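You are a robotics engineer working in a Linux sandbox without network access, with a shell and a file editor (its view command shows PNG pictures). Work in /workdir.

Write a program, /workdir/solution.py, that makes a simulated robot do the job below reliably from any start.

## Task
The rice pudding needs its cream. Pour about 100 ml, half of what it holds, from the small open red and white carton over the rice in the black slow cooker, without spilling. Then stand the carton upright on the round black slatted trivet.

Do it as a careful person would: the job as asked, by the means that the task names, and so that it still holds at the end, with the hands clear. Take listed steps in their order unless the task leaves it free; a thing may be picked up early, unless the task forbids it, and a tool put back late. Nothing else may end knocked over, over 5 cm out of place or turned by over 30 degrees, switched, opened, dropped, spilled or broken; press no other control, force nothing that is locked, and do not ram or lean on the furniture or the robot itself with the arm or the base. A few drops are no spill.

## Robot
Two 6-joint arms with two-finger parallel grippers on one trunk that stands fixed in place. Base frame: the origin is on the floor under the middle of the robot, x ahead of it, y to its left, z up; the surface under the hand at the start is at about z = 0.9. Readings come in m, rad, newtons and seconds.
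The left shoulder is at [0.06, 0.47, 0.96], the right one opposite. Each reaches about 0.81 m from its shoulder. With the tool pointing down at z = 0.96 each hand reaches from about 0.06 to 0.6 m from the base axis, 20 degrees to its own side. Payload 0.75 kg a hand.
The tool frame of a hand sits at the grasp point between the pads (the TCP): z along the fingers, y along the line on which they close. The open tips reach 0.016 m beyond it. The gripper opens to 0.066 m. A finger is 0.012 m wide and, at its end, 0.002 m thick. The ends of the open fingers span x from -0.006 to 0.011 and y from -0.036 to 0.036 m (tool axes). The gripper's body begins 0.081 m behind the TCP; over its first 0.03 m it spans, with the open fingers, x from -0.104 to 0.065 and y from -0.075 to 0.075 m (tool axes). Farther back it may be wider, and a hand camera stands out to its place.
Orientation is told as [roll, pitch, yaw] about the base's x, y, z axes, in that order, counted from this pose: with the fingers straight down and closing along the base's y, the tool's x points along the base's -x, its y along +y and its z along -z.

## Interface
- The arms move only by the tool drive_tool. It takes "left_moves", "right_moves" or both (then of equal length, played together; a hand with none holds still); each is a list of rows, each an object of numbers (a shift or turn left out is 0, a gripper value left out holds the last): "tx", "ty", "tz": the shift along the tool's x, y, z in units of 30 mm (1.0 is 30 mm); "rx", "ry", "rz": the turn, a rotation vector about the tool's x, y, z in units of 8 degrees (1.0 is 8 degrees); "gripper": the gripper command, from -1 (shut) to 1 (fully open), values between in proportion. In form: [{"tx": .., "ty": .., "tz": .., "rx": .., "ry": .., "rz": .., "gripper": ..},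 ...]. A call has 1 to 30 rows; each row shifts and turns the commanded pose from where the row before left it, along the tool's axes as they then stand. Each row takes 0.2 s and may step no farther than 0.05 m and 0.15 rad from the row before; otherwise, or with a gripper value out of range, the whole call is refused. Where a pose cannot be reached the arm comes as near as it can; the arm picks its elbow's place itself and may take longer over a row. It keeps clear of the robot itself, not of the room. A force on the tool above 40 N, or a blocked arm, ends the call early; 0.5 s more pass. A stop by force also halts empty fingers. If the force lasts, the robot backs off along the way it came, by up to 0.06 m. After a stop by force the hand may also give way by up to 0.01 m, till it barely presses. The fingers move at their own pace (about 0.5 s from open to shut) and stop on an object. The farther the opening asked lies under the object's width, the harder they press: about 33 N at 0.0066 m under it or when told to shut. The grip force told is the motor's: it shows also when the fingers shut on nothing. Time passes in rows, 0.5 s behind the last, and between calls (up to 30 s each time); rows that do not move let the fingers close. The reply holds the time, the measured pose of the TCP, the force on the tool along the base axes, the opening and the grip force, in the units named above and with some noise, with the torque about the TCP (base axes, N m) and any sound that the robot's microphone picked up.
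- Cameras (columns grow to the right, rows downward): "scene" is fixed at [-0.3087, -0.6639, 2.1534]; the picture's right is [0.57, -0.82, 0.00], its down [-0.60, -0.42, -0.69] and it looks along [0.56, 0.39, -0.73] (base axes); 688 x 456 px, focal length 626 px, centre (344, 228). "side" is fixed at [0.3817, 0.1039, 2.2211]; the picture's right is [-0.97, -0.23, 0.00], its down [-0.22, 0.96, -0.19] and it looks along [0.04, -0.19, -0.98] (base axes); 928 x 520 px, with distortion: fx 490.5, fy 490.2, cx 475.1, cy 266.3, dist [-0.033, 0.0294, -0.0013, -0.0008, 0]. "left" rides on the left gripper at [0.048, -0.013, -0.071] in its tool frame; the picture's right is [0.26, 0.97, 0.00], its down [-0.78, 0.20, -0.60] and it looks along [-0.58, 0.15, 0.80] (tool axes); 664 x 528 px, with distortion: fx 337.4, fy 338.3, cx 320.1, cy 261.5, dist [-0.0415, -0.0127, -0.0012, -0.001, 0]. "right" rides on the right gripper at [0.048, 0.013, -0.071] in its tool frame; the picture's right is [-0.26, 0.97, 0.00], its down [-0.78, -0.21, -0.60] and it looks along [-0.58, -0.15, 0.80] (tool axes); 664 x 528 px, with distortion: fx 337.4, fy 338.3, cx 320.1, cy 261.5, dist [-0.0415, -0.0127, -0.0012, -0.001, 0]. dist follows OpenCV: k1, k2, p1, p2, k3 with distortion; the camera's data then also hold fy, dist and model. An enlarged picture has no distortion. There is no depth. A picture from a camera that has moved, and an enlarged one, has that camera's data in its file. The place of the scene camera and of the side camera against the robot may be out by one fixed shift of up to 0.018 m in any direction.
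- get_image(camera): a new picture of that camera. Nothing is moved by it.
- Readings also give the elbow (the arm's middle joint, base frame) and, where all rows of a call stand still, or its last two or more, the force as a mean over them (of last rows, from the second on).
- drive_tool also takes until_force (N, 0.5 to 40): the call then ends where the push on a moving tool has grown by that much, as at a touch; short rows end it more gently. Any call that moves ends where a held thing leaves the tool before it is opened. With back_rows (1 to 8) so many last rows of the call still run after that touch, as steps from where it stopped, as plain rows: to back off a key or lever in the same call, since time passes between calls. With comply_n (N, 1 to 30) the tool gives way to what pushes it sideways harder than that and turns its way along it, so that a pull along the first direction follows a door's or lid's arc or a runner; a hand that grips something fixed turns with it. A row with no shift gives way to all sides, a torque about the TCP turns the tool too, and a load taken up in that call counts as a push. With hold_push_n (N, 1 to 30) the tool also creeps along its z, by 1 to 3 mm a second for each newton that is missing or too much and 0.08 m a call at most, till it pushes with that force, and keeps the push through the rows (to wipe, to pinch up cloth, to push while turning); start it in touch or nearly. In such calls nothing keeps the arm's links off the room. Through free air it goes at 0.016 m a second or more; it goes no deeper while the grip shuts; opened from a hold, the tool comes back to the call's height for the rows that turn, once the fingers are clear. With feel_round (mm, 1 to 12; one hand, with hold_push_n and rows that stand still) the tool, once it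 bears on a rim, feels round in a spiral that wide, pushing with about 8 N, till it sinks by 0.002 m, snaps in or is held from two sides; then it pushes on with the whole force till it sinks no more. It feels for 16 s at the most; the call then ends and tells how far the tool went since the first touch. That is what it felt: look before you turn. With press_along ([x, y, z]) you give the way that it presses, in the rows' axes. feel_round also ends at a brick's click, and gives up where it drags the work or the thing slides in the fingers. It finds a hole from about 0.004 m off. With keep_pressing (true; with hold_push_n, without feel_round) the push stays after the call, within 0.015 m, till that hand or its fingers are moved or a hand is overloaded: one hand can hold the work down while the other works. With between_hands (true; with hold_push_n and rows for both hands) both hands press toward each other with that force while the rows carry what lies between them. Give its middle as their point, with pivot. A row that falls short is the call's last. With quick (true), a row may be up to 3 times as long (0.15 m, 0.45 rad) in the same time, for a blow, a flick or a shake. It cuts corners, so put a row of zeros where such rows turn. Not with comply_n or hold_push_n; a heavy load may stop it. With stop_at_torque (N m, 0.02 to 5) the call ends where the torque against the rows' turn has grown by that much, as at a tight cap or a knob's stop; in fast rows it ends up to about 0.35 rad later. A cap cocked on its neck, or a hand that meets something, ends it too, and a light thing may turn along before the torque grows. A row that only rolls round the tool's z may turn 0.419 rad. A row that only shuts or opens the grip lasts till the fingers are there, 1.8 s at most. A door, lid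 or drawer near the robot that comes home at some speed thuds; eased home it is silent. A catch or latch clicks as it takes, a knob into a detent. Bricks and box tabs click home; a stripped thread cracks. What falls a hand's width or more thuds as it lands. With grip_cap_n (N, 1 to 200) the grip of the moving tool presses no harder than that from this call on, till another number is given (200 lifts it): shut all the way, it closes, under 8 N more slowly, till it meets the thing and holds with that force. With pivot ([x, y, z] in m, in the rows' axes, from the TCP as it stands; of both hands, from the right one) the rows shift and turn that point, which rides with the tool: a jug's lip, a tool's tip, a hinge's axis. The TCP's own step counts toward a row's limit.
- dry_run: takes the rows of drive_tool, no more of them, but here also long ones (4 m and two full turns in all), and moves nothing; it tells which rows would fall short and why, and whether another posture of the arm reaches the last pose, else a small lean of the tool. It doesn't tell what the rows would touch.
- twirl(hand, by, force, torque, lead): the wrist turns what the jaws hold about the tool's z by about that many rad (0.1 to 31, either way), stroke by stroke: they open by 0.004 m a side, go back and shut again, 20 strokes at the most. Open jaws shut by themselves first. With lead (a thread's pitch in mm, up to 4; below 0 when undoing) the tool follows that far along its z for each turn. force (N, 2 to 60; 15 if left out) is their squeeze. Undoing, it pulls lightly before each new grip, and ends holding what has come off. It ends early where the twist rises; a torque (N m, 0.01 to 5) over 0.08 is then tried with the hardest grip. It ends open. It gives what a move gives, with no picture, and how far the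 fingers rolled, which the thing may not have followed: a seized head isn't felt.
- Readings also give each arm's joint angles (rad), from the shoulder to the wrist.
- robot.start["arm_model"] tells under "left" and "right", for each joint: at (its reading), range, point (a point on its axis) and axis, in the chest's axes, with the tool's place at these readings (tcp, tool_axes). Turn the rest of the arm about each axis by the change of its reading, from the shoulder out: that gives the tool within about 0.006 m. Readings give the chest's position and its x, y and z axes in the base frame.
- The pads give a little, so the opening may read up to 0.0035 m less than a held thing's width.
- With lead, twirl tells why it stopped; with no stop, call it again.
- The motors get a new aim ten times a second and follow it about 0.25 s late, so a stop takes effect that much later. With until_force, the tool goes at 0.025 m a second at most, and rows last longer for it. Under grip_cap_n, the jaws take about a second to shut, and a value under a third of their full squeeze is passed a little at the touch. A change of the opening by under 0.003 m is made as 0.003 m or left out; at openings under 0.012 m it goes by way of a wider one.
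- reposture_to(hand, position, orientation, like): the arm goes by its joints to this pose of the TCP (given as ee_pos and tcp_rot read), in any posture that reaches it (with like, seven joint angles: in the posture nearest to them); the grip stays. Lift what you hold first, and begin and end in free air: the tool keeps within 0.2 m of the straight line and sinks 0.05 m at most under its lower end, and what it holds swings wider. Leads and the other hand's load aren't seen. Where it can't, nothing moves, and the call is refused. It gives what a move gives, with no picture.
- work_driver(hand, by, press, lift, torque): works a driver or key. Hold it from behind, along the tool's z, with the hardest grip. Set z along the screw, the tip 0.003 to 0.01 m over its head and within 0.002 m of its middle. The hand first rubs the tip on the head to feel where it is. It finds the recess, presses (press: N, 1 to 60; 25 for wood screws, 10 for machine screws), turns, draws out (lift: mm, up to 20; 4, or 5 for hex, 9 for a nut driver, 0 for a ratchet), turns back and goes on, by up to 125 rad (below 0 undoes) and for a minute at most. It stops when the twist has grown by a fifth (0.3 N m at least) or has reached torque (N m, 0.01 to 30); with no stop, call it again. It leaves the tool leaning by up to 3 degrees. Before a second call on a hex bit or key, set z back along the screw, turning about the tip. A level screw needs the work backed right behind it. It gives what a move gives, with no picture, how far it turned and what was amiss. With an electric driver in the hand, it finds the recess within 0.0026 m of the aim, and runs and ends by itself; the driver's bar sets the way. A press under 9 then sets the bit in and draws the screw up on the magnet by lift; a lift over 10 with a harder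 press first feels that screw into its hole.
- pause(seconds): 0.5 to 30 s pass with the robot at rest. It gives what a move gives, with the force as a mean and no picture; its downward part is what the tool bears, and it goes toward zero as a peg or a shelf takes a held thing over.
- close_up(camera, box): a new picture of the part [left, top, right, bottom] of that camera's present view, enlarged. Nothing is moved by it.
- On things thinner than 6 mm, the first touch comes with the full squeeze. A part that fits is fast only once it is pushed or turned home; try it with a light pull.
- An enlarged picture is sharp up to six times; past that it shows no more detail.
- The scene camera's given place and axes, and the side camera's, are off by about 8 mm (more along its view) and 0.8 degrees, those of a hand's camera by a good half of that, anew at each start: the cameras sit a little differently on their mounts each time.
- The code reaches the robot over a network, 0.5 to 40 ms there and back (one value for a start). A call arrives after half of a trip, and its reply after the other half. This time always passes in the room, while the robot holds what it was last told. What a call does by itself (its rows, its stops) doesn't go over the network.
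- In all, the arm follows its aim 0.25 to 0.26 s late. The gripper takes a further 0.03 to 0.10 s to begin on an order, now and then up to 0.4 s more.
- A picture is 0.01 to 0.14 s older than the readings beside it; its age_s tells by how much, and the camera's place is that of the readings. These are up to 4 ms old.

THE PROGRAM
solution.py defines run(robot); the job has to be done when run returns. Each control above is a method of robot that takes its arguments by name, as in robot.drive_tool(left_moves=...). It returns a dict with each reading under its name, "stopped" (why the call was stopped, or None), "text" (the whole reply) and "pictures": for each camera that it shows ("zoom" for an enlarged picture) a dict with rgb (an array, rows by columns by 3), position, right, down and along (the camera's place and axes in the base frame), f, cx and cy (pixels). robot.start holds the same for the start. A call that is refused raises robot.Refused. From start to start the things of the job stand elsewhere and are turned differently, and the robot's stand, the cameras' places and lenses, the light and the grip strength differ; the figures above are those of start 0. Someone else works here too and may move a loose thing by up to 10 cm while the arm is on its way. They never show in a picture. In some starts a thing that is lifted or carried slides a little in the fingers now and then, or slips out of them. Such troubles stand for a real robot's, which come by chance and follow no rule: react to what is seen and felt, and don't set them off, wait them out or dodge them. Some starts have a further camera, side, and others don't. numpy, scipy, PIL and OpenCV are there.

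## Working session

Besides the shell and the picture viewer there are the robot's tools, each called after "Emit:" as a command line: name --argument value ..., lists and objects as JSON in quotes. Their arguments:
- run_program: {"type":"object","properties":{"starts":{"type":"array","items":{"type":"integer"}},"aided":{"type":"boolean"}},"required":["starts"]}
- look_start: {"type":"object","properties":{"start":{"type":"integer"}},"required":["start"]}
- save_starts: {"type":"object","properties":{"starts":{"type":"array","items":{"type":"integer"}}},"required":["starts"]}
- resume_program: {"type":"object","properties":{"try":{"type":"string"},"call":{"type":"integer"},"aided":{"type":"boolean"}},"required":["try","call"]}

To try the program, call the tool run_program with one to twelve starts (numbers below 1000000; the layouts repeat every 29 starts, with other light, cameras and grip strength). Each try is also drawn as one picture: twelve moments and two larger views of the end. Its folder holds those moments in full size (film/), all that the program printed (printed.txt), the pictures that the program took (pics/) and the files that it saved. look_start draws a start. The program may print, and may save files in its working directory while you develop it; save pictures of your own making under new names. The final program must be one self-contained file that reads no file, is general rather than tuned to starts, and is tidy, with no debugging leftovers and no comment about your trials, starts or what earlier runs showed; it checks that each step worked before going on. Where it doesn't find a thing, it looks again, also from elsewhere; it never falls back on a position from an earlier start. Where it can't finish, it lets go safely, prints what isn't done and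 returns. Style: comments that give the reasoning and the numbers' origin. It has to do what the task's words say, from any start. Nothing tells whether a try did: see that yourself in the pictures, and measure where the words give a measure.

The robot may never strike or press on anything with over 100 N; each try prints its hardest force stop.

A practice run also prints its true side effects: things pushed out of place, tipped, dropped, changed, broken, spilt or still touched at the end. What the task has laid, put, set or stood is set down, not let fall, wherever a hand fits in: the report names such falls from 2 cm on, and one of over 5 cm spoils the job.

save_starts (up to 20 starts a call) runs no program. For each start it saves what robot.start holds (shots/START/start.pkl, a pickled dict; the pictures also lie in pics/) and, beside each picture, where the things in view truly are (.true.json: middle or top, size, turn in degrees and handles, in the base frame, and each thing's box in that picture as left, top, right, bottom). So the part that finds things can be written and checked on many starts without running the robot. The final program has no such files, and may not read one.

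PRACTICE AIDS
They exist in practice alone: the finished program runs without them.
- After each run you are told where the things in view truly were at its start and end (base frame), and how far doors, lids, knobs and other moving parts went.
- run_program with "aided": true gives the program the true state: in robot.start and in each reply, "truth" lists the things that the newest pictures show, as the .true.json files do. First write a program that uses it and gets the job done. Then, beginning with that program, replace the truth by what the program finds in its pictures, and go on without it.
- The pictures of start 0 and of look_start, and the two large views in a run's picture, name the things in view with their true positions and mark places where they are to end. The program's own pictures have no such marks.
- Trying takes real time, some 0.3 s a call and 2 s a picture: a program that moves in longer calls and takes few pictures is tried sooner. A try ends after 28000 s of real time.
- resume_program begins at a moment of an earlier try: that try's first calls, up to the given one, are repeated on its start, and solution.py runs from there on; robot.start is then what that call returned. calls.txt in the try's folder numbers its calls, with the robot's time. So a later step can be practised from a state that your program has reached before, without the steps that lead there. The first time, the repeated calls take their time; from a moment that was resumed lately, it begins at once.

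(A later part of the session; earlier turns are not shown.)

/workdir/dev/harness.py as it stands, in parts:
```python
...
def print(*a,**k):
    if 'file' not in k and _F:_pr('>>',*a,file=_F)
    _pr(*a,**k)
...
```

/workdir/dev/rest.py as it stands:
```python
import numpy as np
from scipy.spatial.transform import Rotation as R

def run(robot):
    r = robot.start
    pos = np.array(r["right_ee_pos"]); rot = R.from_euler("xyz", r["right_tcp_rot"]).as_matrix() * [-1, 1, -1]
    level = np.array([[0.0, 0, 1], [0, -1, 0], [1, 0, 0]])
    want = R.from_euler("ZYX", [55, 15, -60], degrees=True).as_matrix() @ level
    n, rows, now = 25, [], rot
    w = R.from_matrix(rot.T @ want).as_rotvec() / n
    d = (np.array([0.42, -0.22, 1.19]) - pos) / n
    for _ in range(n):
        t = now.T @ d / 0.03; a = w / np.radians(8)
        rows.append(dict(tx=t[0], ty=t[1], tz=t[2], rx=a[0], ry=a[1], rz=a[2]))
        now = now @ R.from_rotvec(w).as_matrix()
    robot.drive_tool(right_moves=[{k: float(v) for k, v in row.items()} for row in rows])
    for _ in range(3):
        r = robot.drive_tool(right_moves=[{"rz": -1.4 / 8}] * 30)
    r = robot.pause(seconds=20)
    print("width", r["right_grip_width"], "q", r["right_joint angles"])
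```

Emit:
run_program --starts '[2013,2014,2015,2016,2017,2018,2019,2020,2021,2022,2023,2024]' --aided false

```text
start 2013: the program ran to its end; ended at 185 s after 135 calls; force stops 0; side effects: none; picture: runs/037_start2013/film.png
truly, at the start (base frame, m): heavy cream carton middle [0.39, -0.15, 0.966], turned -90.0 degrees; stoneware crock middle [0.75, -0.45, 1.008], turned -90.0 degrees; trivet middle [0.325, 0.168, 0.909], turned 0.0 degrees; lid middle [0.33, -0.35, 0.905], turned -90.0 degrees; slow cooker dial middle [0.603, -0.45, 0.943], turned to 0.0 degrees (shut 0.0, open 180.0); measuring cup middle [0.62, 0.44, 0.926], turned -15.0 degrees; cinnamon sugar jar middle [0.594, -0.33, 0.981], turned -90.0 degrees; stoneware jug middle [0.62, -0.656, 0.993], turned 94.0 degrees; sponge middle [0.6, 0.61, 0.916]; wooden spoon middle [0.702, -0.39, 1.042], turned -5.0 degrees; top drawer middle [0.495, 0.375, 0.778], slid to 0.0 (shut 0.0, open 0.465); salt shaker middle [0.566, -0.194, 0.935], turned -90.0 degrees; spoon middle [0.61, 0.32, 0.909], turned 10.0 degrees
truly, at the end (base frame, m): heavy cream carton middle [0.333, 0.163, 0.984], turned -91.0 degrees; stoneware crock middle [0.75, -0.45, 1.008], turned -90.0 degrees; trivet middle [0.325, 0.168, 0.909], turned 0.0 degrees; mesh strainer middle [0.57, -0.041, 1.018], turned -38.0 degrees; mixing bowl middle [0.611, -0.074, 0.974], turned -90.0 degrees; salt shaker middle [0.566, -0.194, 0.935], turned -90.0 degrees; cinnamon sugar jar middle [0.594, -0.33, 0.981], turned -90.0 degrees; lid middle [0.33, -0.35, 0.905], turned -90.0 degrees; wooden spoon middle [0.703, -0.39, 1.042], turned -5.0 degrees; cork stopper middle [0.747, -0.161, 0.974], turned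 -60.0 degrees
truly, parts that move: slow cooker dial turns from 0 (shut) to 180 (open) degrees: 0 at the start, 0 to 0 on the way, 0 at the end; top drawer slides from 0 (shut) to 465 (open) mm: 0 at the start, 0 to 0 on the way, 0 at the end; clear jar wire bail turns from 0 (shut) to 104 (open) degrees: 104 at the start, 104 to 104 on the way, 104 at the end
Done.

start 2014: the program ran to its end; ended at 177 s after 132 calls; force stops 0; side effects: none; picture: runs/037_start2014/film.png
truly, at the start (base frame, m): heavy cream carton middle [0.39, -0.05, 0.966], turned -90.0 degrees; stoneware crock middle [0.75, -0.35, 1.008], turned -90.0 degrees; trivet middle [0.354, 0.103, 0.909], turned 1.0 degrees; lid middle [0.33, -0.25, 0.905], turned -90.0 degrees; stoneware jug middle [0.62, -0.556, 0.993], turned 94.0 degrees; measuring cup middle [0.62, 0.54, 0.926], turned -15.0 degrees; slow cooker dial middle [0.603, -0.35, 0.943], turned to 0.0 degrees (shut 0.0, open 180.0); cinnamon sugar jar middle [0.594, -0.23, 0.981], turned -90.0 degrees; spoon middle [0.61, 0.42, 0.909], turned 10.0 degrees; top drawer middle [0.495, 0.475, 0.778], slid to 0.0 (shut 0.0, open 0.465)
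truly, at the end (base frame, m): heavy cream carton middle [0.365, 0.102, 0.984], turned -90.0 degrees; stoneware crock middle [0.75, -0.35, 1.008], turned -90.0 degrees; trivet middle [0.354, 0.103, 0.909], turned 1.0 degrees; cinnamon sugar jar middle [0.594, -0.23, 0.981], turned -90.0 degrees; lid middle [0.33, -0.25, 0.905], turned -90.0 degrees; salt shaker middle [0.566, -0.094, 0.935], turned -90.0 degrees; wooden spoon middle [0.703, -0.29, 1.042], turned -5.0 degrees; mesh strainer middle [0.57, 0.059, 1.018], turned -38.0 degrees; slow cooker dial middle [0.603, -0.35, 0.943], turned to 0.0 degrees (shut 0.0, open 180.0); mixing bowl middle [0.611, 0.026, 0.974], turned -90.0 degrees
truly, parts that move: slow cooker dial turns from 0 (shut) to 180 (open) degrees: 0 at the start, 0 to 0 on the way, 0 at the end; top drawer slides from 0 (shut) to 465 (open) mm: 0 at the start, 0 to 0 on the way, 0 at the end; clear jar wire bail turns from 0 (shut) to 104 (open) degrees: 104 at the start, 104 to 104 on the way, 104 at the end
Done.

start 2015: the program ran to its end; ended at 181 s after 130 calls; force stops 0; side effects: none; picture: runs/037_start2015/film.png
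truly, at the start (base frame, m): heavy cream carton middle [0.39, -0.05, 0.966], turned -90.0 degrees; stoneware crock middle [0.75, -0.35, 1.008], turned -90.0 degrees; trivet middle [0.353, 0.283, 0.909], turned 115.0 degrees; lid middle [0.33, -0.25, 0.905], turned -90.0 degrees; stoneware jug middle [0.62, -0.556, 0.993], turned 94.0 degrees; measuring cup middle [0.62, 0.54, 0.926], turned -15.0 degrees; slow cooker dial middle [0.603, -0.35, 0.943], turned to 0.0 degrees (shut 0.0, open 180.0); cinnamon sugar jar middle [0.594, -0.23, 0.981], turned -90.0 degrees; spoon middle [0.61, 0.42, 0.909], turned 10.0 degrees; top drawer middle [0.495, 0.475, 0.778], slid to 0.0 (shut 0.0, open 0.465)
truly, at the end (base frame, m): heavy cream carton middle [0.365, 0.276, 0.984], turned -90.0 degrees; stoneware crock middle [0.75, -0.35, 1.008], turned -90.0 degrees; trivet middle [0.353, 0.283, 0.909], turned 115.0 degrees; mesh strainer middle [0.57, 0.059, 1.018], turned -38.0 degrees; cinnamon sugar jar middle [0.594, -0.23, 0.981], turned -90.0 degrees; salt shaker middle [0.566, -0.094, 0.935], turned -90.0 degrees; lid middle [0.33, -0.25, 0.905], turned -90.0 degrees; mixing bowl middle [0.611, 0.026, 0.974], turned -90.0 degrees; wooden spoon middle [0.703, -0.29, 1.042], turned -5.0 degrees; slow cooker dial middle [0.603, -0.35, 0.943], turned to 0.0 degrees (shut 0.0, open 180.0); cork stopper middle [0.747, -0.061, 0.974], turned -60.0 degrees
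truly, parts that move: slow cooker dial turns from 0 (shut) to 180 (open) degrees: 0 at the start, 0 to 0 on the way, 0 at the end; top drawer slides from 0 (shut) to 465 (open) mm: 0 at the start, 0 to 0 on the way, 0 at the end; clear jar wire bail turns from 0 (shut) to 104 (open) degrees: 104 at the start, 104 to 104 on the way, 104 at the end; second drawer slides from 0 (shut) to 465 (open) mm: 0 at the start, 0 to 0 on the way, 0 at the end
Done.

start 2016: the program ran to its end; ended at 252 s after 188 calls; force stops 0; side effects: none; picture: runs/037_start2016/film.png
truly, at the start (base frame, m): heavy cream carton middle [0.39, -0.05, 0.966], turned -90.0 degrees; stoneware crock middle [0.75, -0.35, 1.008], turned -90.0 degrees; trivet middle [0.348, 0.213, 0.909], turned 157.0 degrees; lid middle [0.33, -0.25, 0.905], turned -90.0 degrees; stoneware jug middle [0.62, -0.556, 0.993], turned 94.0 degrees; measuring cup middle [0.62, 0.54, 0.926], turned -15.0 degrees; slow cooker dial middle [0.603, -0.35, 0.943], turned to 0.0 degrees (shut 0.0, open 180.0); cinnamon sugar jar middle [0.594, -0.23, 0.981], turned -90.0 degrees; spoon middle [0.61, 0.42, 0.909], turned 10.0 degrees; top drawer middle [0.495, 0.475, 0.778], slid to 0.0 (shut 0.0, open 0.465)
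truly, at the end (base frame, m): heavy cream carton middle [0.36, 0.21, 0.984], turned -91.0 degrees; stoneware crock middle [0.75, -0.35, 1.008], turned -90.0 degrees; trivet middle [0.348, 0.213, 0.909], turned 157.0 degrees; lid middle [0.33, -0.25, 0.905], turned -90.0 degrees; mesh strainer middle [0.57, 0.059, 1.018], turned -38.0 degrees; cinnamon sugar jar middle [0.594, -0.23, 0.981], turned -90.0 degrees; salt shaker middle [0.566, -0.094, 0.935], turned -90.0 degrees; mixing bowl middle [0.611, 0.026, 0.974], turned -90.0 degrees; wooden spoon middle [0.703, -0.29, 1.042], turned -5.0 degrees; slow cooker dial middle [0.603, -0.35, 0.943], turned to 0.0 degrees (shut 0.0, open 180.0)
truly, parts that move: slow cooker dial turns from 0 (shut) to 180 (open) degrees: 0 at the start, 0 to 0 on the way, 0 at the end; top drawer slides from 0 (shut) to 465 (open) mm: 0 at the start, 0 to 0 on the way, 0 at the end; clear jar wire bail turns from 0 (shut) to 104 (open) degrees: 104 at the start, 104 to 104 on the way, 104 at the end
While standing the carton on the trivet: the carton has slid in the left hand.
While standing the carton on the trivet: the carton has slid in the left hand.
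Done.

start 2017: the program ran to its end; ended at 186 s after 130 calls; force stops 0; side effects: none; picture: runs/037_start2017/film.png
truly, at the start (base frame, m): heavy cream carton middle [0.39, -0.05, 0.966], turned -90.0 degrees; stoneware crock middle [0.75, -0.35, 1.008], turned -90.0 degrees; trivet middle [0.338, 0.202, 0.909], turned 168.0 degrees; lid middle [0.33, -0.25, 0.905], turned -90.0 degrees; stoneware jug middle [0.62, -0.556, 0.993], turned 94.0 degrees; measuring cup middle [0.62, 0.54, 0.926], turned -15.0 degrees; slow cooker dial middle [0.603, -0.35, 0.943], turned to 0.0 degrees (shut 0.0, open 180.0); cinnamon sugar jar middle [0.594, -0.23, 0.981], turned -90.0 degrees; spoon middle [0.61, 0.42, 0.909], turned 10.0 degrees; top drawer middle [0.495, 0.475, 0.778], slid to 0.0 (shut 0.0, open 0.465)
truly, at the end (base frame, m): heavy cream carton middle [0.349, 0.201, 0.984], turned -90.0 degrees; stoneware crock middle [0.75, -0.35, 1.008], turned -90.0 degrees; trivet middle [0.338, 0.202, 0.909], turned 168.0 degrees; mesh strainer middle [0.57, 0.059, 1.018], turned -38.0 degrees; cinnamon sugar jar middle [0.594, -0.23, 0.981], turned -90.0 degrees; salt shaker middle [0.566, -0.094, 0.935], turned -90.0 degrees; lid middle [0.33, -0.25, 0.905], turned -90.0 degrees; mixing bowl middle [0.611, 0.026, 0.974], turned -90.0 degrees; wooden spoon middle [0.703, -0.29, 1.042], turned -5.0 degrees; slow cooker dial middle [0.603, -0.35, 0.943], turned to 0.0 degrees (shut 0.0, open 180.0); cork stopper middle [0.747, -0.061, 0.974], turned -60.0 degrees
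truly, parts that move: slow cooker dial turns from 0 (shut) to 180 (open) degrees: 0 at the start, 0 to 0 on the way, 0 at the end; top drawer slides from 0 (shut) to 465 (open) mm: 0 at the start, 0 to 0 on the way, 0 at the end; clear jar wire bail turns from 0 (shut) to 104 (open) degrees: 104 at the start, 104 to 104 on the way, 104 at the end
Done.

start 2018: the program ran to its end; ended at 190 s after 139 calls; force stops 0; side effects: none; picture: runs/037_start2018/film.png
truly, at the start (base frame, m): heavy cream carton middle [0.39, -0.05, 0.966], turned -90.0 degrees; stoneware crock middle [0.75, -0.35, 1.008], turned -90.0 degrees; trivet middle [0.354, 0.132, 0.909], turned -22.0 degrees; lid middle [0.33, -0.25, 0.905], turned -90.0 degrees; stoneware jug middle [0.62, -0.556, 0.993], turned 94.0 degrees; measuring cup middle [0.62, 0.54, 0.926], turned -15.0 degrees; slow cooker dial middle [0.603, -0.35, 0.943], turned to 0.0 degrees (shut 0.0, open 180.0); cinnamon sugar jar middle [0.594, -0.23, 0.981], turned -90.0 degrees; spoon middle [0.61, 0.42, 0.909], turned 10.0 degrees; top drawer middle [0.495, 0.475, 0.778], slid to 0.0 (shut 0.0, open 0.465)
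truly, at the end (base frame, m): heavy cream carton middle [0.361, 0.129, 0.984], turned -88.0 degrees; stoneware crock middle [0.75, -0.35, 1.008], turned -90.0 degrees; trivet middle [0.354, 0.132, 0.909], turned -22.0 degrees; cinnamon sugar jar middle [0.594, -0.23, 0.981], turned -90.0 degrees; lid middle [0.33, -0.25, 0.905], turned -90.0 degrees; wooden spoon middle [0.703, -0.29, 1.042], turned -5.0 degrees; salt shaker middle [0.566, -0.094, 0.935], turned -90.0 degrees; slow cooker dial middle [0.603, -0.35, 0.943], turned to 0.0 degrees (shut 0.0, open 180.0); mesh strainer middle [0.57, 0.059, 1.018], turned -38.0 degrees; mixing bowl middle [0.611, 0.026, 0.974], turned -90.0 degrees
truly, parts that move: slow cooker dial turns from 0 (shut) to 180 (open) degrees: 0 at the start, 0 to 0 on the way, 0 at the end; top drawer slides from 0 (shut) to 465 (open) mm: 0 at the start, 0 to 0 on the way, 0 at the end; clear jar wire bail turns from 0 (shut) to 104 (open) degrees: 104 at the start, 104 to 104 on the way, 104 at the end
Done.

start 2019: the program ran to its end; ended at 218 s after 156 calls; force stops 0; side effects: none; picture: runs/037_start2019/film.png
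truly, at the start (base frame, m): heavy cream carton middle [0.39, -0.05, 0.966], turned -90.0 degrees; stoneware crock middle [0.75, -0.35, 1.008], turned -90.0 degrees; trivet middle [0.368, 0.176, 0.909], turned 15.0 degrees; lid middle [0.33, -0.25, 0.905], turned -90.0 degrees; stoneware jug middle [0.62, -0.556, 0.993], turned 94.0 degrees; measuring cup middle [0.62, 0.54, 0.926], turned -15.0 degrees; slow cooker dial middle [0.603, -0.35, 0.943], turned to 0.0 degrees (shut 0.0, open 180.0); spoon middle [0.61, 0.42, 0.909], turned 10.0 degrees; cinnamon sugar jar middle [0.594, -0.23, 0.981], turned -90.0 degrees; top drawer middle [0.495, 0.475, 0.778], slid to 0.0 (shut 0.0, open 0.465)
truly, at the end (base frame, m): heavy cream carton middle [0.356, 0.174, 0.984], turned -89.0 degrees; stoneware crock middle [0.75, -0.35, 1.008], turned -90.0 degrees; trivet middle [0.368, 0.176, 0.909], turned 15.0 degrees; cinnamon sugar jar middle [0.594, -0.23, 0.981], turned -90.0 degrees; mesh strainer middle [0.57, 0.059, 1.018], turned -38.0 degrees; salt shaker middle [0.566, -0.094, 0.935], turned -90.0 degrees; wooden spoon middle [0.703, -0.29, 1.042], turned -5.0 degrees; mixing bowl middle [0.611, 0.026, 0.974], turned -90.0 degrees; lid middle [0.33, -0.25, 0.905], turned -90.0 degrees; slow cooker dial middle [0.603, -0.35, 0.943], turned to 0.0 degrees (shut 0.0, open 180.0); cork stopper middle [0.747, -0.061, 0.974], turned -60.0 degrees
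truly, parts that move: slow cooker dial turns from 0 (shut) to 180 (open) degrees: 0 at the start, 0 to 0 on the way, 0 at the end; top drawer slides from 0 (shut) to 465 (open) mm: 0 at the start, 0 to 0 on the way, 0 at the end; clear jar wire bail turns from 0 (shut) to 104 (open) degrees: 104 at the start, 104 to 104 on the way, 104 at the end
While standing the carton on the trivet: the left arm stopped: stopped in row 3 (left hand): the held thing left the tool; the commanded pose is now the measured one.
While clearing the hands: the carton is not in the left hand.
Done.

start 2020: the program ran to its end; ended at 282 s after 196 calls; force stops 0; side effects: none; picture: runs/037_start2020/film.png
truly, at the start (base frame, m): heavy cream carton middle [0.39, -0.1, 0.966], turned -90.0 degrees; stoneware crock middle [0.75, -0.4, 1.008], turned -90.0 degrees; trivet middle [0.349, 0.152, 0.909], turned 12.0 degrees; lid middle [0.33, -0.3, 0.905], turned -90.0 degrees; measuring cup middle [0.62, 0.49, 0.926], turned -15.0 degrees; slow cooker dial middle [0.603, -0.4, 0.943], turned to 0.0 degrees (shut 0.0, open 180.0); stoneware jug middle [0.62, -0.606, 0.993], turned 94.0 degrees; cinnamon sugar jar middle [0.594, -0.28, 0.981], turned -90.0 degrees; sponge middle [0.6, 0.66, 0.916]; top drawer middle [0.495, 0.425, 0.778], slid to 0.0 (shut 0.0, open 0.465); spoon middle [0.61, 0.37, 0.909], turned 10.0 degrees; wooden spoon middle [0.702, -0.34, 1.042], turned -5.0 degrees
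truly, at the end (base frame, m): heavy cream carton middle [0.357, 0.151, 0.984], turned -91.0 degrees; stoneware crock middle [0.75, -0.4, 1.008], turned -90.0 degrees; trivet middle [0.349, 0.152, 0.909], turned 12.0 degrees; mesh strainer middle [0.57, 0.009, 1.018], turned -38.0 degrees; salt shaker middle [0.566, -0.144, 0.935], turned -90.0 degrees; mixing bowl middle [0.611, -0.024, 0.974], turned -90.0 degrees; cinnamon sugar jar middle [0.594, -0.28, 0.981], turned -90.0 degrees; lid middle [0.33, -0.3, 0.905], turned -90.0 degrees; wooden spoon middle [0.703, -0.34, 1.042], turned -5.0 degrees; cork stopper middle [0.747, -0.111, 0.974], turned -60.0 degrees
truly, parts that move: slow cooker dial turns from 0 (shut) to 180 (open) degrees: 0 at the start, 0 to 0 on the way, 0 at the end; top drawer slides from 0 (shut) to 465 (open) mm: 0 at the start, 0 to 0 on the way, 0 at the end; clear jar wire bail turns from 0 (shut) to 104 (open) degrees: 104 at the start, 104 to 104 on the way, 104 at the end
While pouring the cream: the carton has slid in the right hand.
While pouring the cream: the carton has slid in the right hand.
Done.

start 2021: the program ran to its end; ended at 182 s after 132 calls; force stops 0; side effects: none; picture: runs/037_start2021/film.png
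truly, at the start (base frame, m): heavy cream carton middle [0.39, -0.15, 0.966], turned -90.0 degrees; stoneware crock middle [0.75, -0.45, 1.008], turned -90.0 degrees; trivet middle [0.343, 0.159, 0.909], turned 90.0 degrees; lid middle [0.33, -0.35, 0.905], turned -90.0 degrees; slow cooker dial middle [0.603, -0.45, 0.943], turned to 0.0 degrees (shut 0.0, open 180.0); cinnamon sugar jar middle [0.594, -0.33, 0.981], turned -90.0 degrees; measuring cup middle [0.62, 0.44, 0.926], turned -15.0 degrees; stoneware jug middle [0.62, -0.656, 0.993], turned 94.0 degrees; sponge middle [0.6, 0.61, 0.916]; wooden spoon middle [0.702, -0.39, 1.042], turned -5.0 degrees; top drawer middle [0.495, 0.375, 0.778], slid to 0.0 (shut 0.0, open 0.465); salt shaker middle [0.566, -0.194, 0.935], turned -90.0 degrees; spoon middle [0.61, 0.32, 0.909], turned 10.0 degrees
truly, at the end (base frame, m): heavy cream carton middle [0.355, 0.155, 0.984], turned -90.0 degrees; stoneware crock middle [0.75, -0.45, 1.008], turned -90.0 degrees; trivet middle [0.343, 0.159, 0.909], turned 90.0 degrees; mesh strainer middle [0.57, -0.041, 1.018], turned -38.0 degrees; salt shaker middle [0.566, -0.194, 0.935], turned -90.0 degrees; mixing bowl middle [0.611, -0.074, 0.974], turned -90.0 degrees; cinnamon sugar jar middle [0.594, -0.33, 0.981], turned -90.0 degrees; lid middle [0.33, -0.35, 0.905], turned -90.0 degrees; wooden spoon middle [0.703, -0.39, 1.042], turned -5.0 degrees; cork stopper middle [0.747, -0.161, 0.974], turned -60.0 degrees
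truly, parts that move: slow cooker dial turns from 0 (shut) to 180 (open) degrees: 0 at the start, 0 to 0 on the way, 0 at the end; top drawer slides from 0 (shut) to 465 (open) mm: 0 at the start, 0 to 0 on the way, 0 at the end; clear jar wire bail turns from 0 (shut) to 104 (open) degrees: 104 at the start, 104 to 104 on the way, 104 at the end
Done.

start 2022: the program ran to its end; ended at 185 s after 133 calls; force stops 0; side effects: none; picture: runs/037_start2022/film.png
truly, at the start (base frame, m): heavy cream carton middle [0.39, -0.05, 0.966], turned -90.0 degrees; stoneware crock middle [0.75, -0.35, 1.008], turned -90.0 degrees; trivet middle [0.35, 0.245, 0.909], turned 71.0 degrees; lid middle [0.33, -0.25, 0.905], turned -90.0 degrees; stoneware jug middle [0.62, -0.556, 0.993], turned 94.0 degrees; measuring cup middle [0.62, 0.54, 0.926], turned -15.0 degrees; slow cooker dial middle [0.603, -0.35, 0.943], turned to 0.0 degrees (shut 0.0, open 180.0); spoon middle [0.61, 0.42, 0.909], turned 10.0 degrees; top drawer middle [0.495, 0.475, 0.778], slid to 0.0 (shut 0.0, open 0.465); cinnamon sugar jar middle [0.594, -0.23, 0.981], turned -90.0 degrees
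truly, at the end (base frame, m): heavy cream carton middle [0.362, 0.238, 0.984], turned -91.0 degrees; stoneware crock middle [0.75, -0.35, 1.008], turned -90.0 degrees; trivet middle [0.35, 0.245, 0.909], turned 71.0 degrees; mesh strainer middle [0.57, 0.059, 1.018], turned -38.0 degrees; salt shaker middle [0.566, -0.094, 0.935], turned -90.0 degrees; cinnamon sugar jar middle [0.594, -0.23, 0.981], turned -90.0 degrees; lid middle [0.33, -0.25, 0.905], turned -90.0 degrees; mixing bowl middle [0.611, 0.026, 0.974], turned -90.0 degrees; wooden spoon middle [0.703, -0.29, 1.042], turned -5.0 degrees; slow cooker dial middle [0.603, -0.35, 0.943], turned to 0.0 degrees (shut 0.0, open 180.0); cork stopper middle [0.747, -0.061, 0.974], turned -60.0 degrees
truly, parts that move: slow cooker dial turns from 0 (shut) to 180 (open) degrees: 0 at the start, 0 to 0 on the way, 0 at the end; top drawer slides from 0 (shut) to 465 (open) mm: 0 at the start, 0 to 0 on the way, 0 at the end; clear jar wire bail turns from 0 (shut) to 104 (open) degrees: 104 at the start, 104 to 104 on the way, 104 at the end
Done.

start 2023: the program ran to its end; ended at 187 s after 139 calls; force stops 0; side effects: none; picture: runs/037_start2023/film.png
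truly, at the start (base frame, m): heavy cream carton middle [0.39, -0.05, 0.966], turned -90.0 degrees; stoneware crock middle [0.75, -0.35, 1.008], turned -90.0 degrees; trivet middle [0.346, 0.228, 0.909], turned 152.0 degrees; lid middle [0.33, -0.25, 0.905], turned -90.0 degrees; stoneware jug middle [0.62, -0.556, 0.993], turned 94.0 degrees; measuring cup middle [0.62, 0.54, 0.926], turned -15.0 degrees; slow cooker dial middle [0.603, -0.35, 0.943], turned to 0.0 degrees (shut 0.0, open 180.0); cinnamon sugar jar middle [0.594, -0.23, 0.981], turned -90.0 degrees; spoon middle [0.61, 0.42, 0.909], turned 10.0 degrees; top drawer middle [0.495, 0.475, 0.778], slid to 0.0 (shut 0.0, open 0.465); wooden spoon middle [0.702, -0.29, 1.042], turned -5.0 degrees
truly, at the end (base frame, m): heavy cream carton middle [0.357, 0.227, 0.984], turned -90.0 degrees; stoneware crock middle [0.75, -0.35, 1.008], turned -90.0 degrees; trivet middle [0.346, 0.228, 0.909], turned 152.0 degrees; mesh strainer middle [0.57, 0.059, 1.018], turned -38.0 degrees; cinnamon sugar jar middle [0.594, -0.23, 0.981], turned -90.0 degrees; salt shaker middle [0.566, -0.094, 0.935], turned -90.0 degrees; lid middle [0.33, -0.25, 0.905], turned -90.0 degrees; mixing bowl middle [0.611, 0.026, 0.974], turned -90.0 degrees; wooden spoon middle [0.703, -0.29, 1.042], turned -5.0 degrees; slow cooker dial middle [0.603, -0.35, 0.943], turned to 0.0 degrees (shut 0.0, open 180.0); cork stopper middle [0.747, -0.061, 0.974], turned -60.0 degrees
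truly, parts that move: slow cooker dial turns from 0 (shut) to 180 (open) degrees: 0 at the start, 0 to 0 on the way, 0 at the end; top drawer slides from 0 (shut) to 465 (open) mm: 0 at the start, 0 to 0 on the way, 0 at the end; clear jar wire bail turns from 0 (shut) to 104 (open) degrees: 104 at the start, 104 to 104 on the way, 104 at the end
Done.

start 2024: the program ran to its end; ended at 188 s after 139 calls; force stops 0; side effects: none; picture: runs/037_start2024/film.png
truly, at the start (base frame, m): heavy cream carton middle [0.39, -0.05, 0.966], turned -90.0 degrees; stoneware crock middle [0.75, -0.35, 1.008], turned -90.0 degrees; trivet middle [0.338, 0.13, 0.909], turned 179.0 degrees; lid middle [0.33, -0.25, 0.905], turned -90.0 degrees; stoneware jug middle [0.62, -0.556, 0.993], turned 94.0 degrees; measuring cup middle [0.62, 0.54, 0.926], turned -15.0 degrees; slow cooker dial middle [0.603, -0.35, 0.943], turned to 0.0 degrees (shut 0.0, open 180.0); cinnamon sugar jar middle [0.594, -0.23, 0.981], turned -90.0 degrees; spoon middle [0.61, 0.42, 0.909], turned 10.0 degrees; top drawer middle [0.495, 0.475, 0.778], slid to 0.0 (shut 0.0, open 0.465); wooden spoon middle [0.702, -0.29, 1.042], turned -5.0 degrees
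truly, at the end (base frame, m): heavy cream carton middle [0.349, 0.127, 0.984], turned -90.0 degrees; stoneware crock middle [0.75, -0.35, 1.008], turned -90.0 degrees; trivet middle [0.338, 0.13, 0.909], turned 179.0 degrees; cinnamon sugar jar middle [0.594, -0.23, 0.981], turned -90.0 degrees; lid middle [0.33, -0.25, 0.905], turned -90.0 degrees; wooden spoon middle [0.703, -0.29, 1.042], turned -5.0 degrees; salt shaker middle [0.566, -0.094, 0.935], turned -90.0 degrees; mesh strainer middle [0.57, 0.059, 1.018], turned -38.0 degrees; slow cooker dial middle [0.603, -0.35, 0.943], turned to 0.0 degrees (shut 0.0, open 180.0); mixing bowl middle [0.611, 0.026, 0.974], turned -90.0 degrees; cork stopper middle [0.747, -0.061, 0.974], turned -60.0 degrees
truly, parts that move: slow cooker dial turns from 0 (shut) to 180 (open) degrees: 0 at the start, 0 to 0 on the way, 0 at the end; top drawer slides from 0 (shut) to 465 (open) mm: 0 at the start, 0 to 0 on the way, 0 at the end; clear jar wire bail turns from 0 (shut) to 104 (open) degrees: 104 at the start, 104 to 104 on the way, 104 at the end
Done.
```

```bash
cd /workdir/dev; cat > chk37.py <<'EOF'
import sys, glob, re, numpy as np, cv2
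run = sys.argv[1]
mid, end = [], []
for d in sorted(glob.glob(f'/workdir/runs/{run}_start*')):
    calls = [l.split() for l in open(d + '/calls.txt') if l[0].isdigit()]
    kinds = [c[3] for c in calls]
    p = kinds.index('pause')
    i = p - 1
    while kinds[i] == 'get_image' and kinds[i - 1] == 'drive_tool' and float(calls[i][1]) - float(calls[i - 2][1]) < 2.2:
        i -= 2
    steps = (p - 1 - i) // 2
    shots = sorted(glob.glob(d + '/pics/*_right.png'))
    # the film moment nearest the middle of the pour
    t = float(calls[p - 10][1])
    n_img = sum(k == 'get_image' for k in kinds[:p - 8])
    pics = sorted(f for f in glob.glob(d + '/pics/*.png') if not f.split('/')[-1].startswith('000'))
    for ims, f in ((mid, pics[n_img - 1]), (end, shots[-1])):
        im = cv2.resize(cv2.imread(f), (266, 211), interpolation=cv2.INTER_AREA)
        cv2.putText(im, d[-4:], (4, 16), 0, .5, (0, 255, 255), 1); ims.append(im)
    print(d[-4:], 'one-degree steps', steps, 'last pause call', calls[len(kinds) - 1 - kinds[::-1].index('pause')][0])
ims = mid + end
cv2.imwrite(f'/workdir/dev/m_{run}.png', np.vstack([np.hstack(ims[i:i + 6]) for i in range(0, 24, 6)]))
EOF
python3 chk37.py 037; echo; python3 - <<'EOF'
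import glob
for d in sorted(glob.glob('/workdir/runs/022_start*')):
    calls = [l.split() for l in open(d + '/calls.txt') if l[0].isdigit()]
    kinds = [c[3] for c in calls]; p = kinds.index('pause'); i = p - 1
    while kinds[i] == 'get_image' and kinds[i - 1] == 'drive_tool' and float(calls[i][1]) - float(calls[i - 2][1]) < 2.2: i -= 2
    print(d[-4:], (p - 1 - i) // 2, end='; ')
EOF
echo; sed -n 100,125p ../runs/037_start2019/calls.txt; ls ../runs/037_start2019/pics | grep png | tail -28 | tr '\n' ' '
```

```text
2013 one-degree steps 22 last pause call 79
2014 one-degree steps 22 last pause call 79
2015 one-degree steps 21 last pause call 77
2016 one-degree steps 23 last pause call 81
2017 one-degree steps 21 last pause call 77
2018 one-degree steps 24 last pause call 83
2019 one-degree steps 22 last pause call 79
2020 one-degree steps 21 last pause call 140
2021 one-degree steps 22 last pause call 79
2022 one-degree steps 21 last pause call 77
2023 one-degree steps 24 last pause call 83
2024 one-degree steps 23 last pause call 83

2001 22; 2002 23; 2003 21; 2004 22; 2005 21; 2006 22; 2007 22; 2008 21; 2009 23; 2010 23; 2011 22; 2012 21; 
100 135.7 s drive_tool
101 138.4 s drive_tool
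102 138.4 s get_image
103 142.5 s drive_tool
104 142.6 s get_image
105 146.8 s drive_tool
106 146.8 s get_image
107 152.2 s drive_tool
108 152.2 s get_image
109 155.3 s drive_tool
110 155.3 s get_image
111 159.6 s drive_tool
112 161.4 s drive_tool
113 161.4 s get_image
114 163.9 s drive_tool
115 163.9 s get_image
116 166.0 s drive_tool
117 167.8 s drive_tool
118 170.9 s drive_tool
119 170.9 s get_image
120 172.2 s drive_tool
121 172.2 s get_image
122 174.4 s drive_tool
123 174.4 s get_image
124 177.7 s drive_tool
125 177.7 s get_image
120_left.png 122_left.png 125_left.png 127_left.png 130_left.png 133_left.png 136_left.png 140_scene.png 142_right.png 144_left.png 146_left.png 149_left.png 151_left.png 154_left.png 157_left.png 159_left.png 160_left.png 161_right.png 163_left.png 164_right.png 167_left.png 168_right.png 169_left.png 171_left.png 173_left.png 175_left.png 180_left.png 181_right.png 
```

View /workdir/dev/m_037.png

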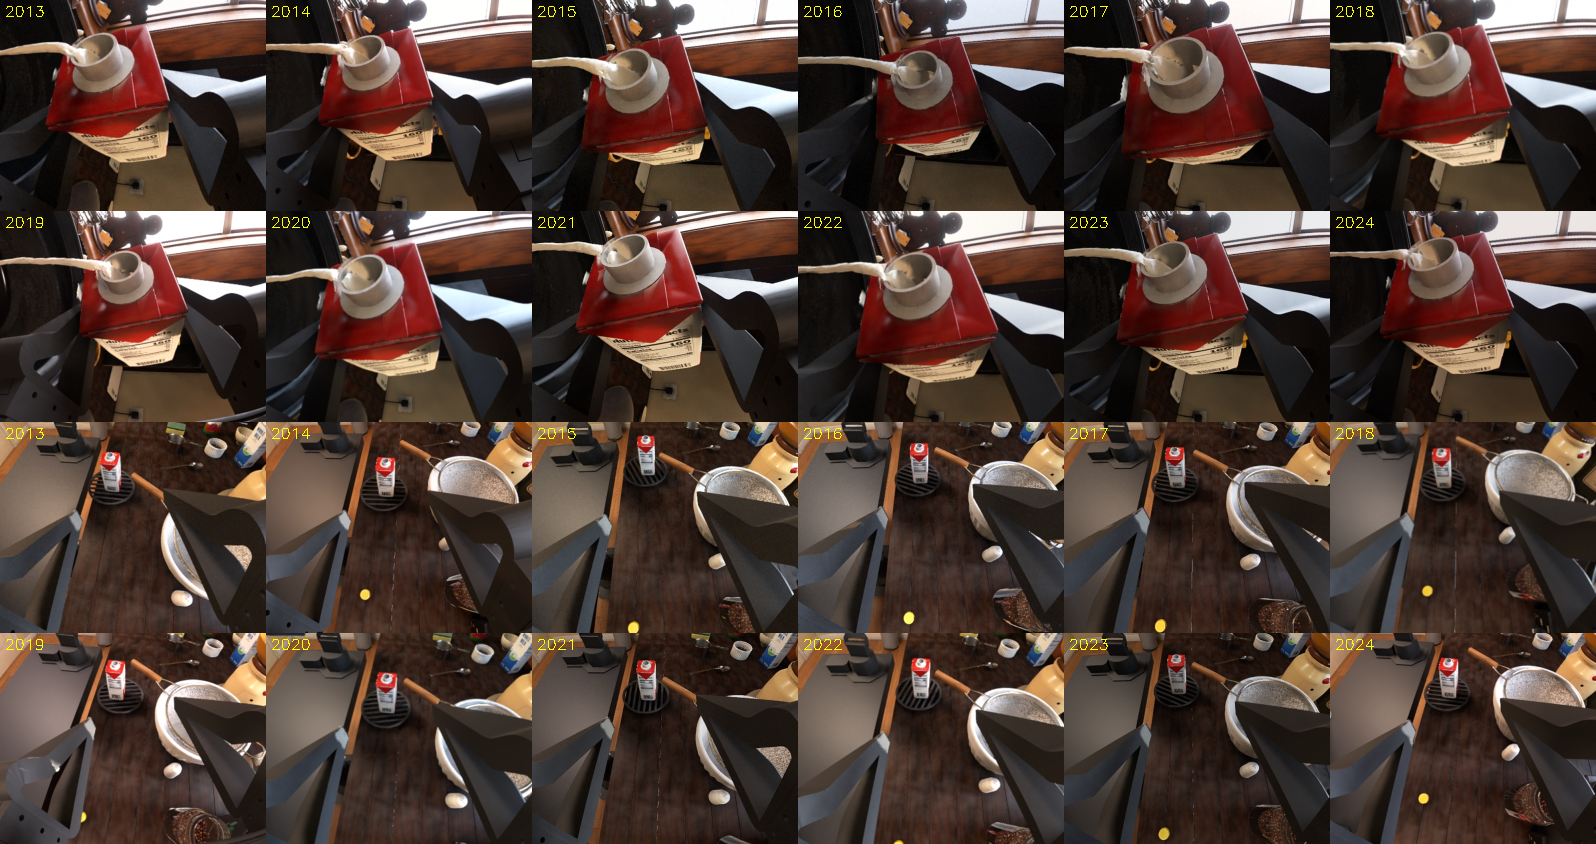

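View /workdir/runs/037_start2019/film.png

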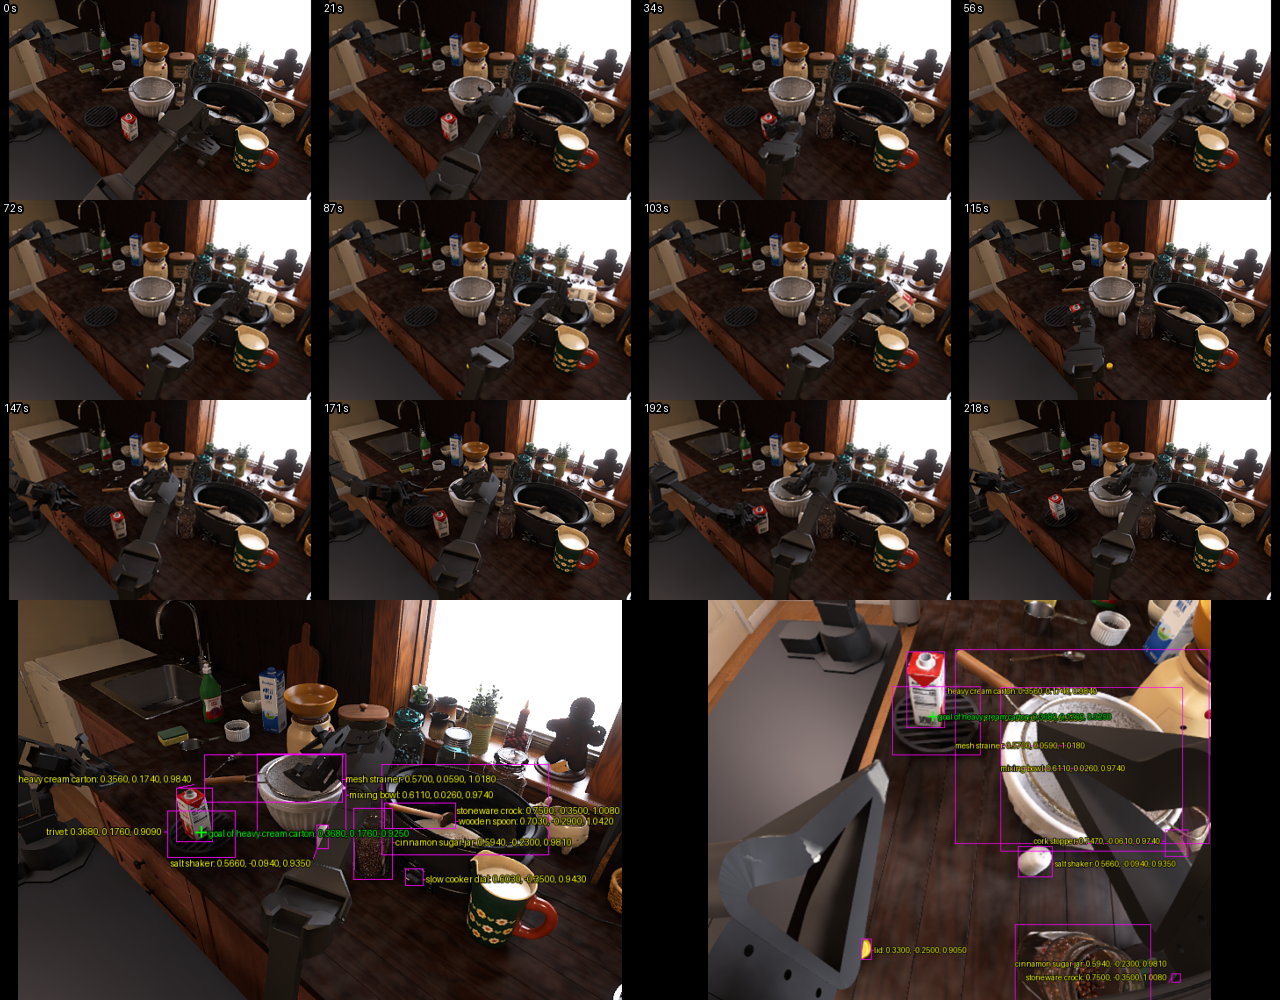

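```bash
cd /workdir/dev && cat > on37.py <<'EOF'
import glob, re, cv2, numpy as np
rows = []
for s in (2018, 2023, 2024, 2016):
    d = f'/workdir/runs/037_start{s}'
    calls = [l.split() for l in open(d + '/calls.txt') if l[0].isdigit()]
    kinds = [c[3] for c in calls]; p = kinds.index('pause'); i = p - 1
    while kinds[i] == 'get_image' and kinds[i - 1] == 'drive_tool' and float(calls[i][1]) - float(calls[i - 2][1]) < 2.2: i -= 2
    pics = sorted(f for f in glob.glob(d + '/pics/*.png') if not f.split('/')[-1].startswith('000'))
    n72 = sum(k == 'get_image' for k in kinds[:i + 1]) - 1
    ims = []
    for a in range(80, 88):
        im = cv2.imread(pics[n72 + a - 72])[0:300, 20:320]; im = cv2.resize(im, (200, 200), interpolation=cv2.INTER_AREA)
        cv2.putText(im, f'{s} {a}deg', (4, 190), 0, .5, (0, 255, 255), 1); ims.append(im)
    rows.append(np.hstack(ims))
cv2.imwrite('/workdir/dev/m_onset37.png', np.vstack(rows))
EOF
python3 on37.py; cp rest.py ../solution.py; for s in 2018 2023; do sed -n 83,88p ../runs/037_start$s/calls.txt; done
```

```text
83 100.0 s pause
84 100.0 s get_image
85 101.3 s drive_tool
86 106.3 s drive_tool
87 111.6 s drive_tool
88 111.7 s get_image
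83 97.7 s pause
84 97.7 s get_image
85 99.0 s drive_tool
86 103.7 s drive_tool
87 109.0 s drive_tool
88 109.0 s get_image
```

View /workdir/dev/m_onset37.png

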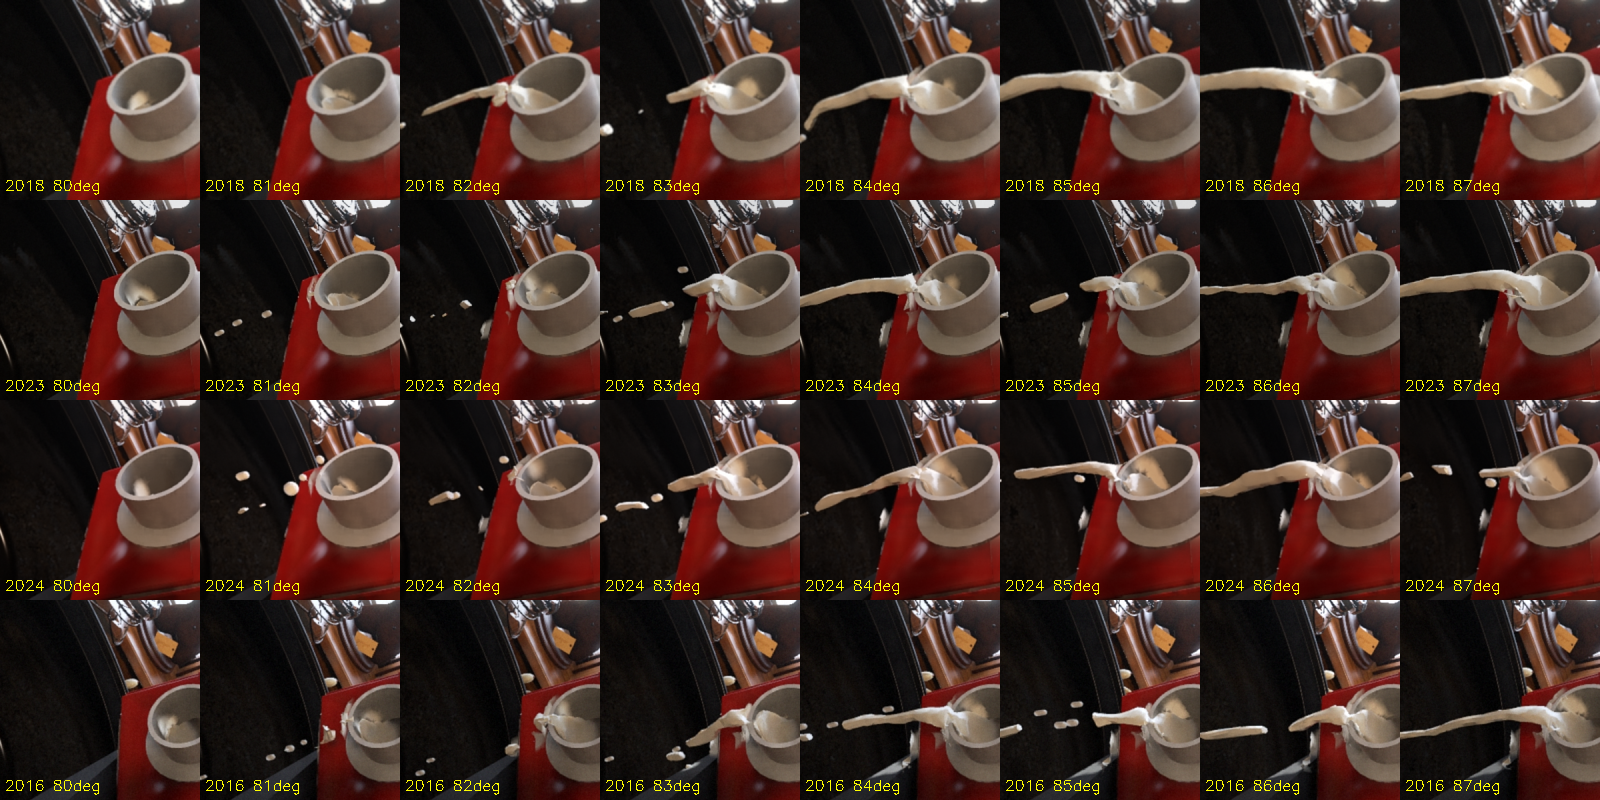

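Emit:
resume_program --try "037_start2018" --call 87

```text
start 2018: the program ran to its end; ended at 157 s after 5 calls; force stops 0; side effects: cream carton tipped; spilled 79 ml or g; cream carton is still touched; something was spilt; picture: runs/038_start2018/film.png
truly, at the start (base frame, m): heavy cream carton middle [0.39, -0.05, 0.966], turned -90.0 degrees; stoneware crock middle [0.75, -0.35, 1.008], turned -90.0 degrees; trivet middle [0.354, 0.132, 0.909], turned -22.0 degrees; lid middle [0.33, -0.25, 0.905], turned -90.0 degrees; stoneware jug middle [0.62, -0.556, 0.993], turned 94.0 degrees; measuring cup middle [0.62, 0.54, 0.926], turned -15.0 degrees; slow cooker dial middle [0.603, -0.35, 0.943], turned to 0.0 degrees (shut 0.0, open 180.0); cinnamon sugar jar middle [0.594, -0.23, 0.981], turned -90.0 degrees; spoon middle [0.61, 0.42, 0.909], turned 10.0 degrees; top drawer middle [0.495, 0.475, 0.778], slid to 0.0 (shut 0.0, open 0.465)
truly, at the end (base frame, m): heavy cream carton middle [0.427, -0.217, 1.228], turned -127.0 degrees; stoneware crock middle [0.75, -0.35, 1.008], turned -90.0 degrees; trivet middle [0.354, 0.132, 0.909], turned -22.0 degrees; cinnamon sugar jar middle [0.594, -0.23, 0.981], turned -90.0 degrees; lid middle [0.33, -0.25, 0.905], turned -90.0 degrees; wooden spoon middle [0.703, -0.29, 1.042], turned -5.0 degrees; salt shaker middle [0.566, -0.094, 0.935], turned -90.0 degrees; slow cooker dial middle [0.603, -0.35, 0.943], turned to 0.0 degrees (shut 0.0, open 180.0); mesh strainer middle [0.57, 0.059, 1.018], turned -38.0 degrees; measuring cup middle [0.62, 0.54, 0.926], turned -15.0 degrees; mixing bowl middle [0.611, 0.026, 0.974], turned -90.0 degrees; spoon middle [0.61, 0.42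, 0.909], turned 10.0 degrees; top drawer middle [0.495, 0.475, 0.778], slid to 0.0 (shut 0.0, open 0.465); slow cooker middle [0.749, -0.35, 0.983], turned -90.0 degrees; cork stopper middle [0.747, -0.061, 0.974], turned -60.0 degrees; stoneware jug middle [0.62, -0.556, 0.993], turned 94.0 degrees
truly, parts that move: slow cooker dial turns from 0 (shut) to 180 (open) degrees: 0 at the start, 0 to 0 on the way, 0 at the end; top drawer slides from 0 (shut) to 465 (open) mm: 0 at the start, 0 to 0 on the way, 0 at the end; clear jar wire bail turns from 0 (shut) to 104 (open) degrees: 104 at the start, 104 to 104 on the way, 104 at the end
width 0.0538 q [0.363, -0.325, 0.0, 1.951, 1.203, 0.623, -1.421]
```

Emit:
resume_program --try "037_start2023" --call 87

```text
start 2023: the program ran to its end; ended at 155 s after 5 calls; force stops 0; side effects: cream carton tipped; spilled 87 ml or g; cream carton is still touched; something was spilt; picture: runs/039_start2023/film.png
truly, at the start (base frame, m): heavy cream carton middle [0.39, -0.05, 0.966], turned -90.0 degrees; stoneware crock middle [0.75, -0.35, 1.008], turned -90.0 degrees; trivet middle [0.346, 0.228, 0.909], turned 152.0 degrees; lid middle [0.33, -0.25, 0.905], turned -90.0 degrees; stoneware jug middle [0.62, -0.556, 0.993], turned 94.0 degrees; measuring cup middle [0.62, 0.54, 0.926], turned -15.0 degrees; slow cooker dial middle [0.603, -0.35, 0.943], turned to 0.0 degrees (shut 0.0, open 180.0); cinnamon sugar jar middle [0.594, -0.23, 0.981], turned -90.0 degrees; spoon middle [0.61, 0.42, 0.909], turned 10.0 degrees; top drawer middle [0.495, 0.475, 0.778], slid to 0.0 (shut 0.0, open 0.465); wooden spoon middle [0.702, -0.29, 1.042], turned -5.0 degrees
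truly, at the end (base frame, m): heavy cream carton middle [0.424, -0.212, 1.218], turned -131.0 degrees; stoneware crock middle [0.75, -0.35, 1.008], turned -90.0 degrees; trivet middle [0.346, 0.228, 0.909], turned 152.0 degrees; cinnamon sugar jar middle [0.594, -0.23, 0.981], turned -90.0 degrees; lid middle [0.33, -0.25, 0.905], turned -90.0 degrees; wooden spoon middle [0.703, -0.29, 1.042], turned -5.0 degrees; salt shaker middle [0.566, -0.094, 0.935], turned -90.0 degrees; slow cooker dial middle [0.603, -0.35, 0.943], turned to 0.0 degrees (shut 0.0, open 180.0); mesh strainer middle [0.57, 0.059, 1.018], turned -38.0 degrees; measuring cup middle [0.62, 0.54, 0.926], turned -15.0 degrees; mixing bowl middle [0.611, 0.026, 0.974], turned -90.0 degrees; spoon middle [0.61, 0.42, 0.909], turned 10.0 degrees; top drawer middle [0.495, 0.475, 0.778], slid to 0.0 (shut 0.0, open 0.465); slow cooker middle [0.749, -0.35, 0.983], turned -90.0 degrees; cork stopper middle [0.747, -0.061, 0.974], turned -60.0 degrees; stoneware jug middle [0.62, -0.556, 0.993], turned 94.0 degrees
truly, parts that move: slow cooker dial turns from 0 (shut) to 180 (open) degrees: 0 at the start, 0 to 0 on the way, 0 at the end; top drawer slides from 0 (shut) to 465 (open) mm: 0 at the start, 0 to 0 on the way, 0 at the end; clear jar wire bail turns from 0 (shut) to 104 (open) degrees: 104 at the start, 104 to 104 on the way, 104 at the end
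width 0.0538 q [0.372, -0.323, 0.0, 1.955, 1.204, 0.606, -1.419]
```

```bash
cd /workdir/dev && cp final_v4.py ../solution.py && md5sum ../solution.py
```

```text
e64264cf0e3ecd4a2c58e25787670eb2  ../solution.py
```

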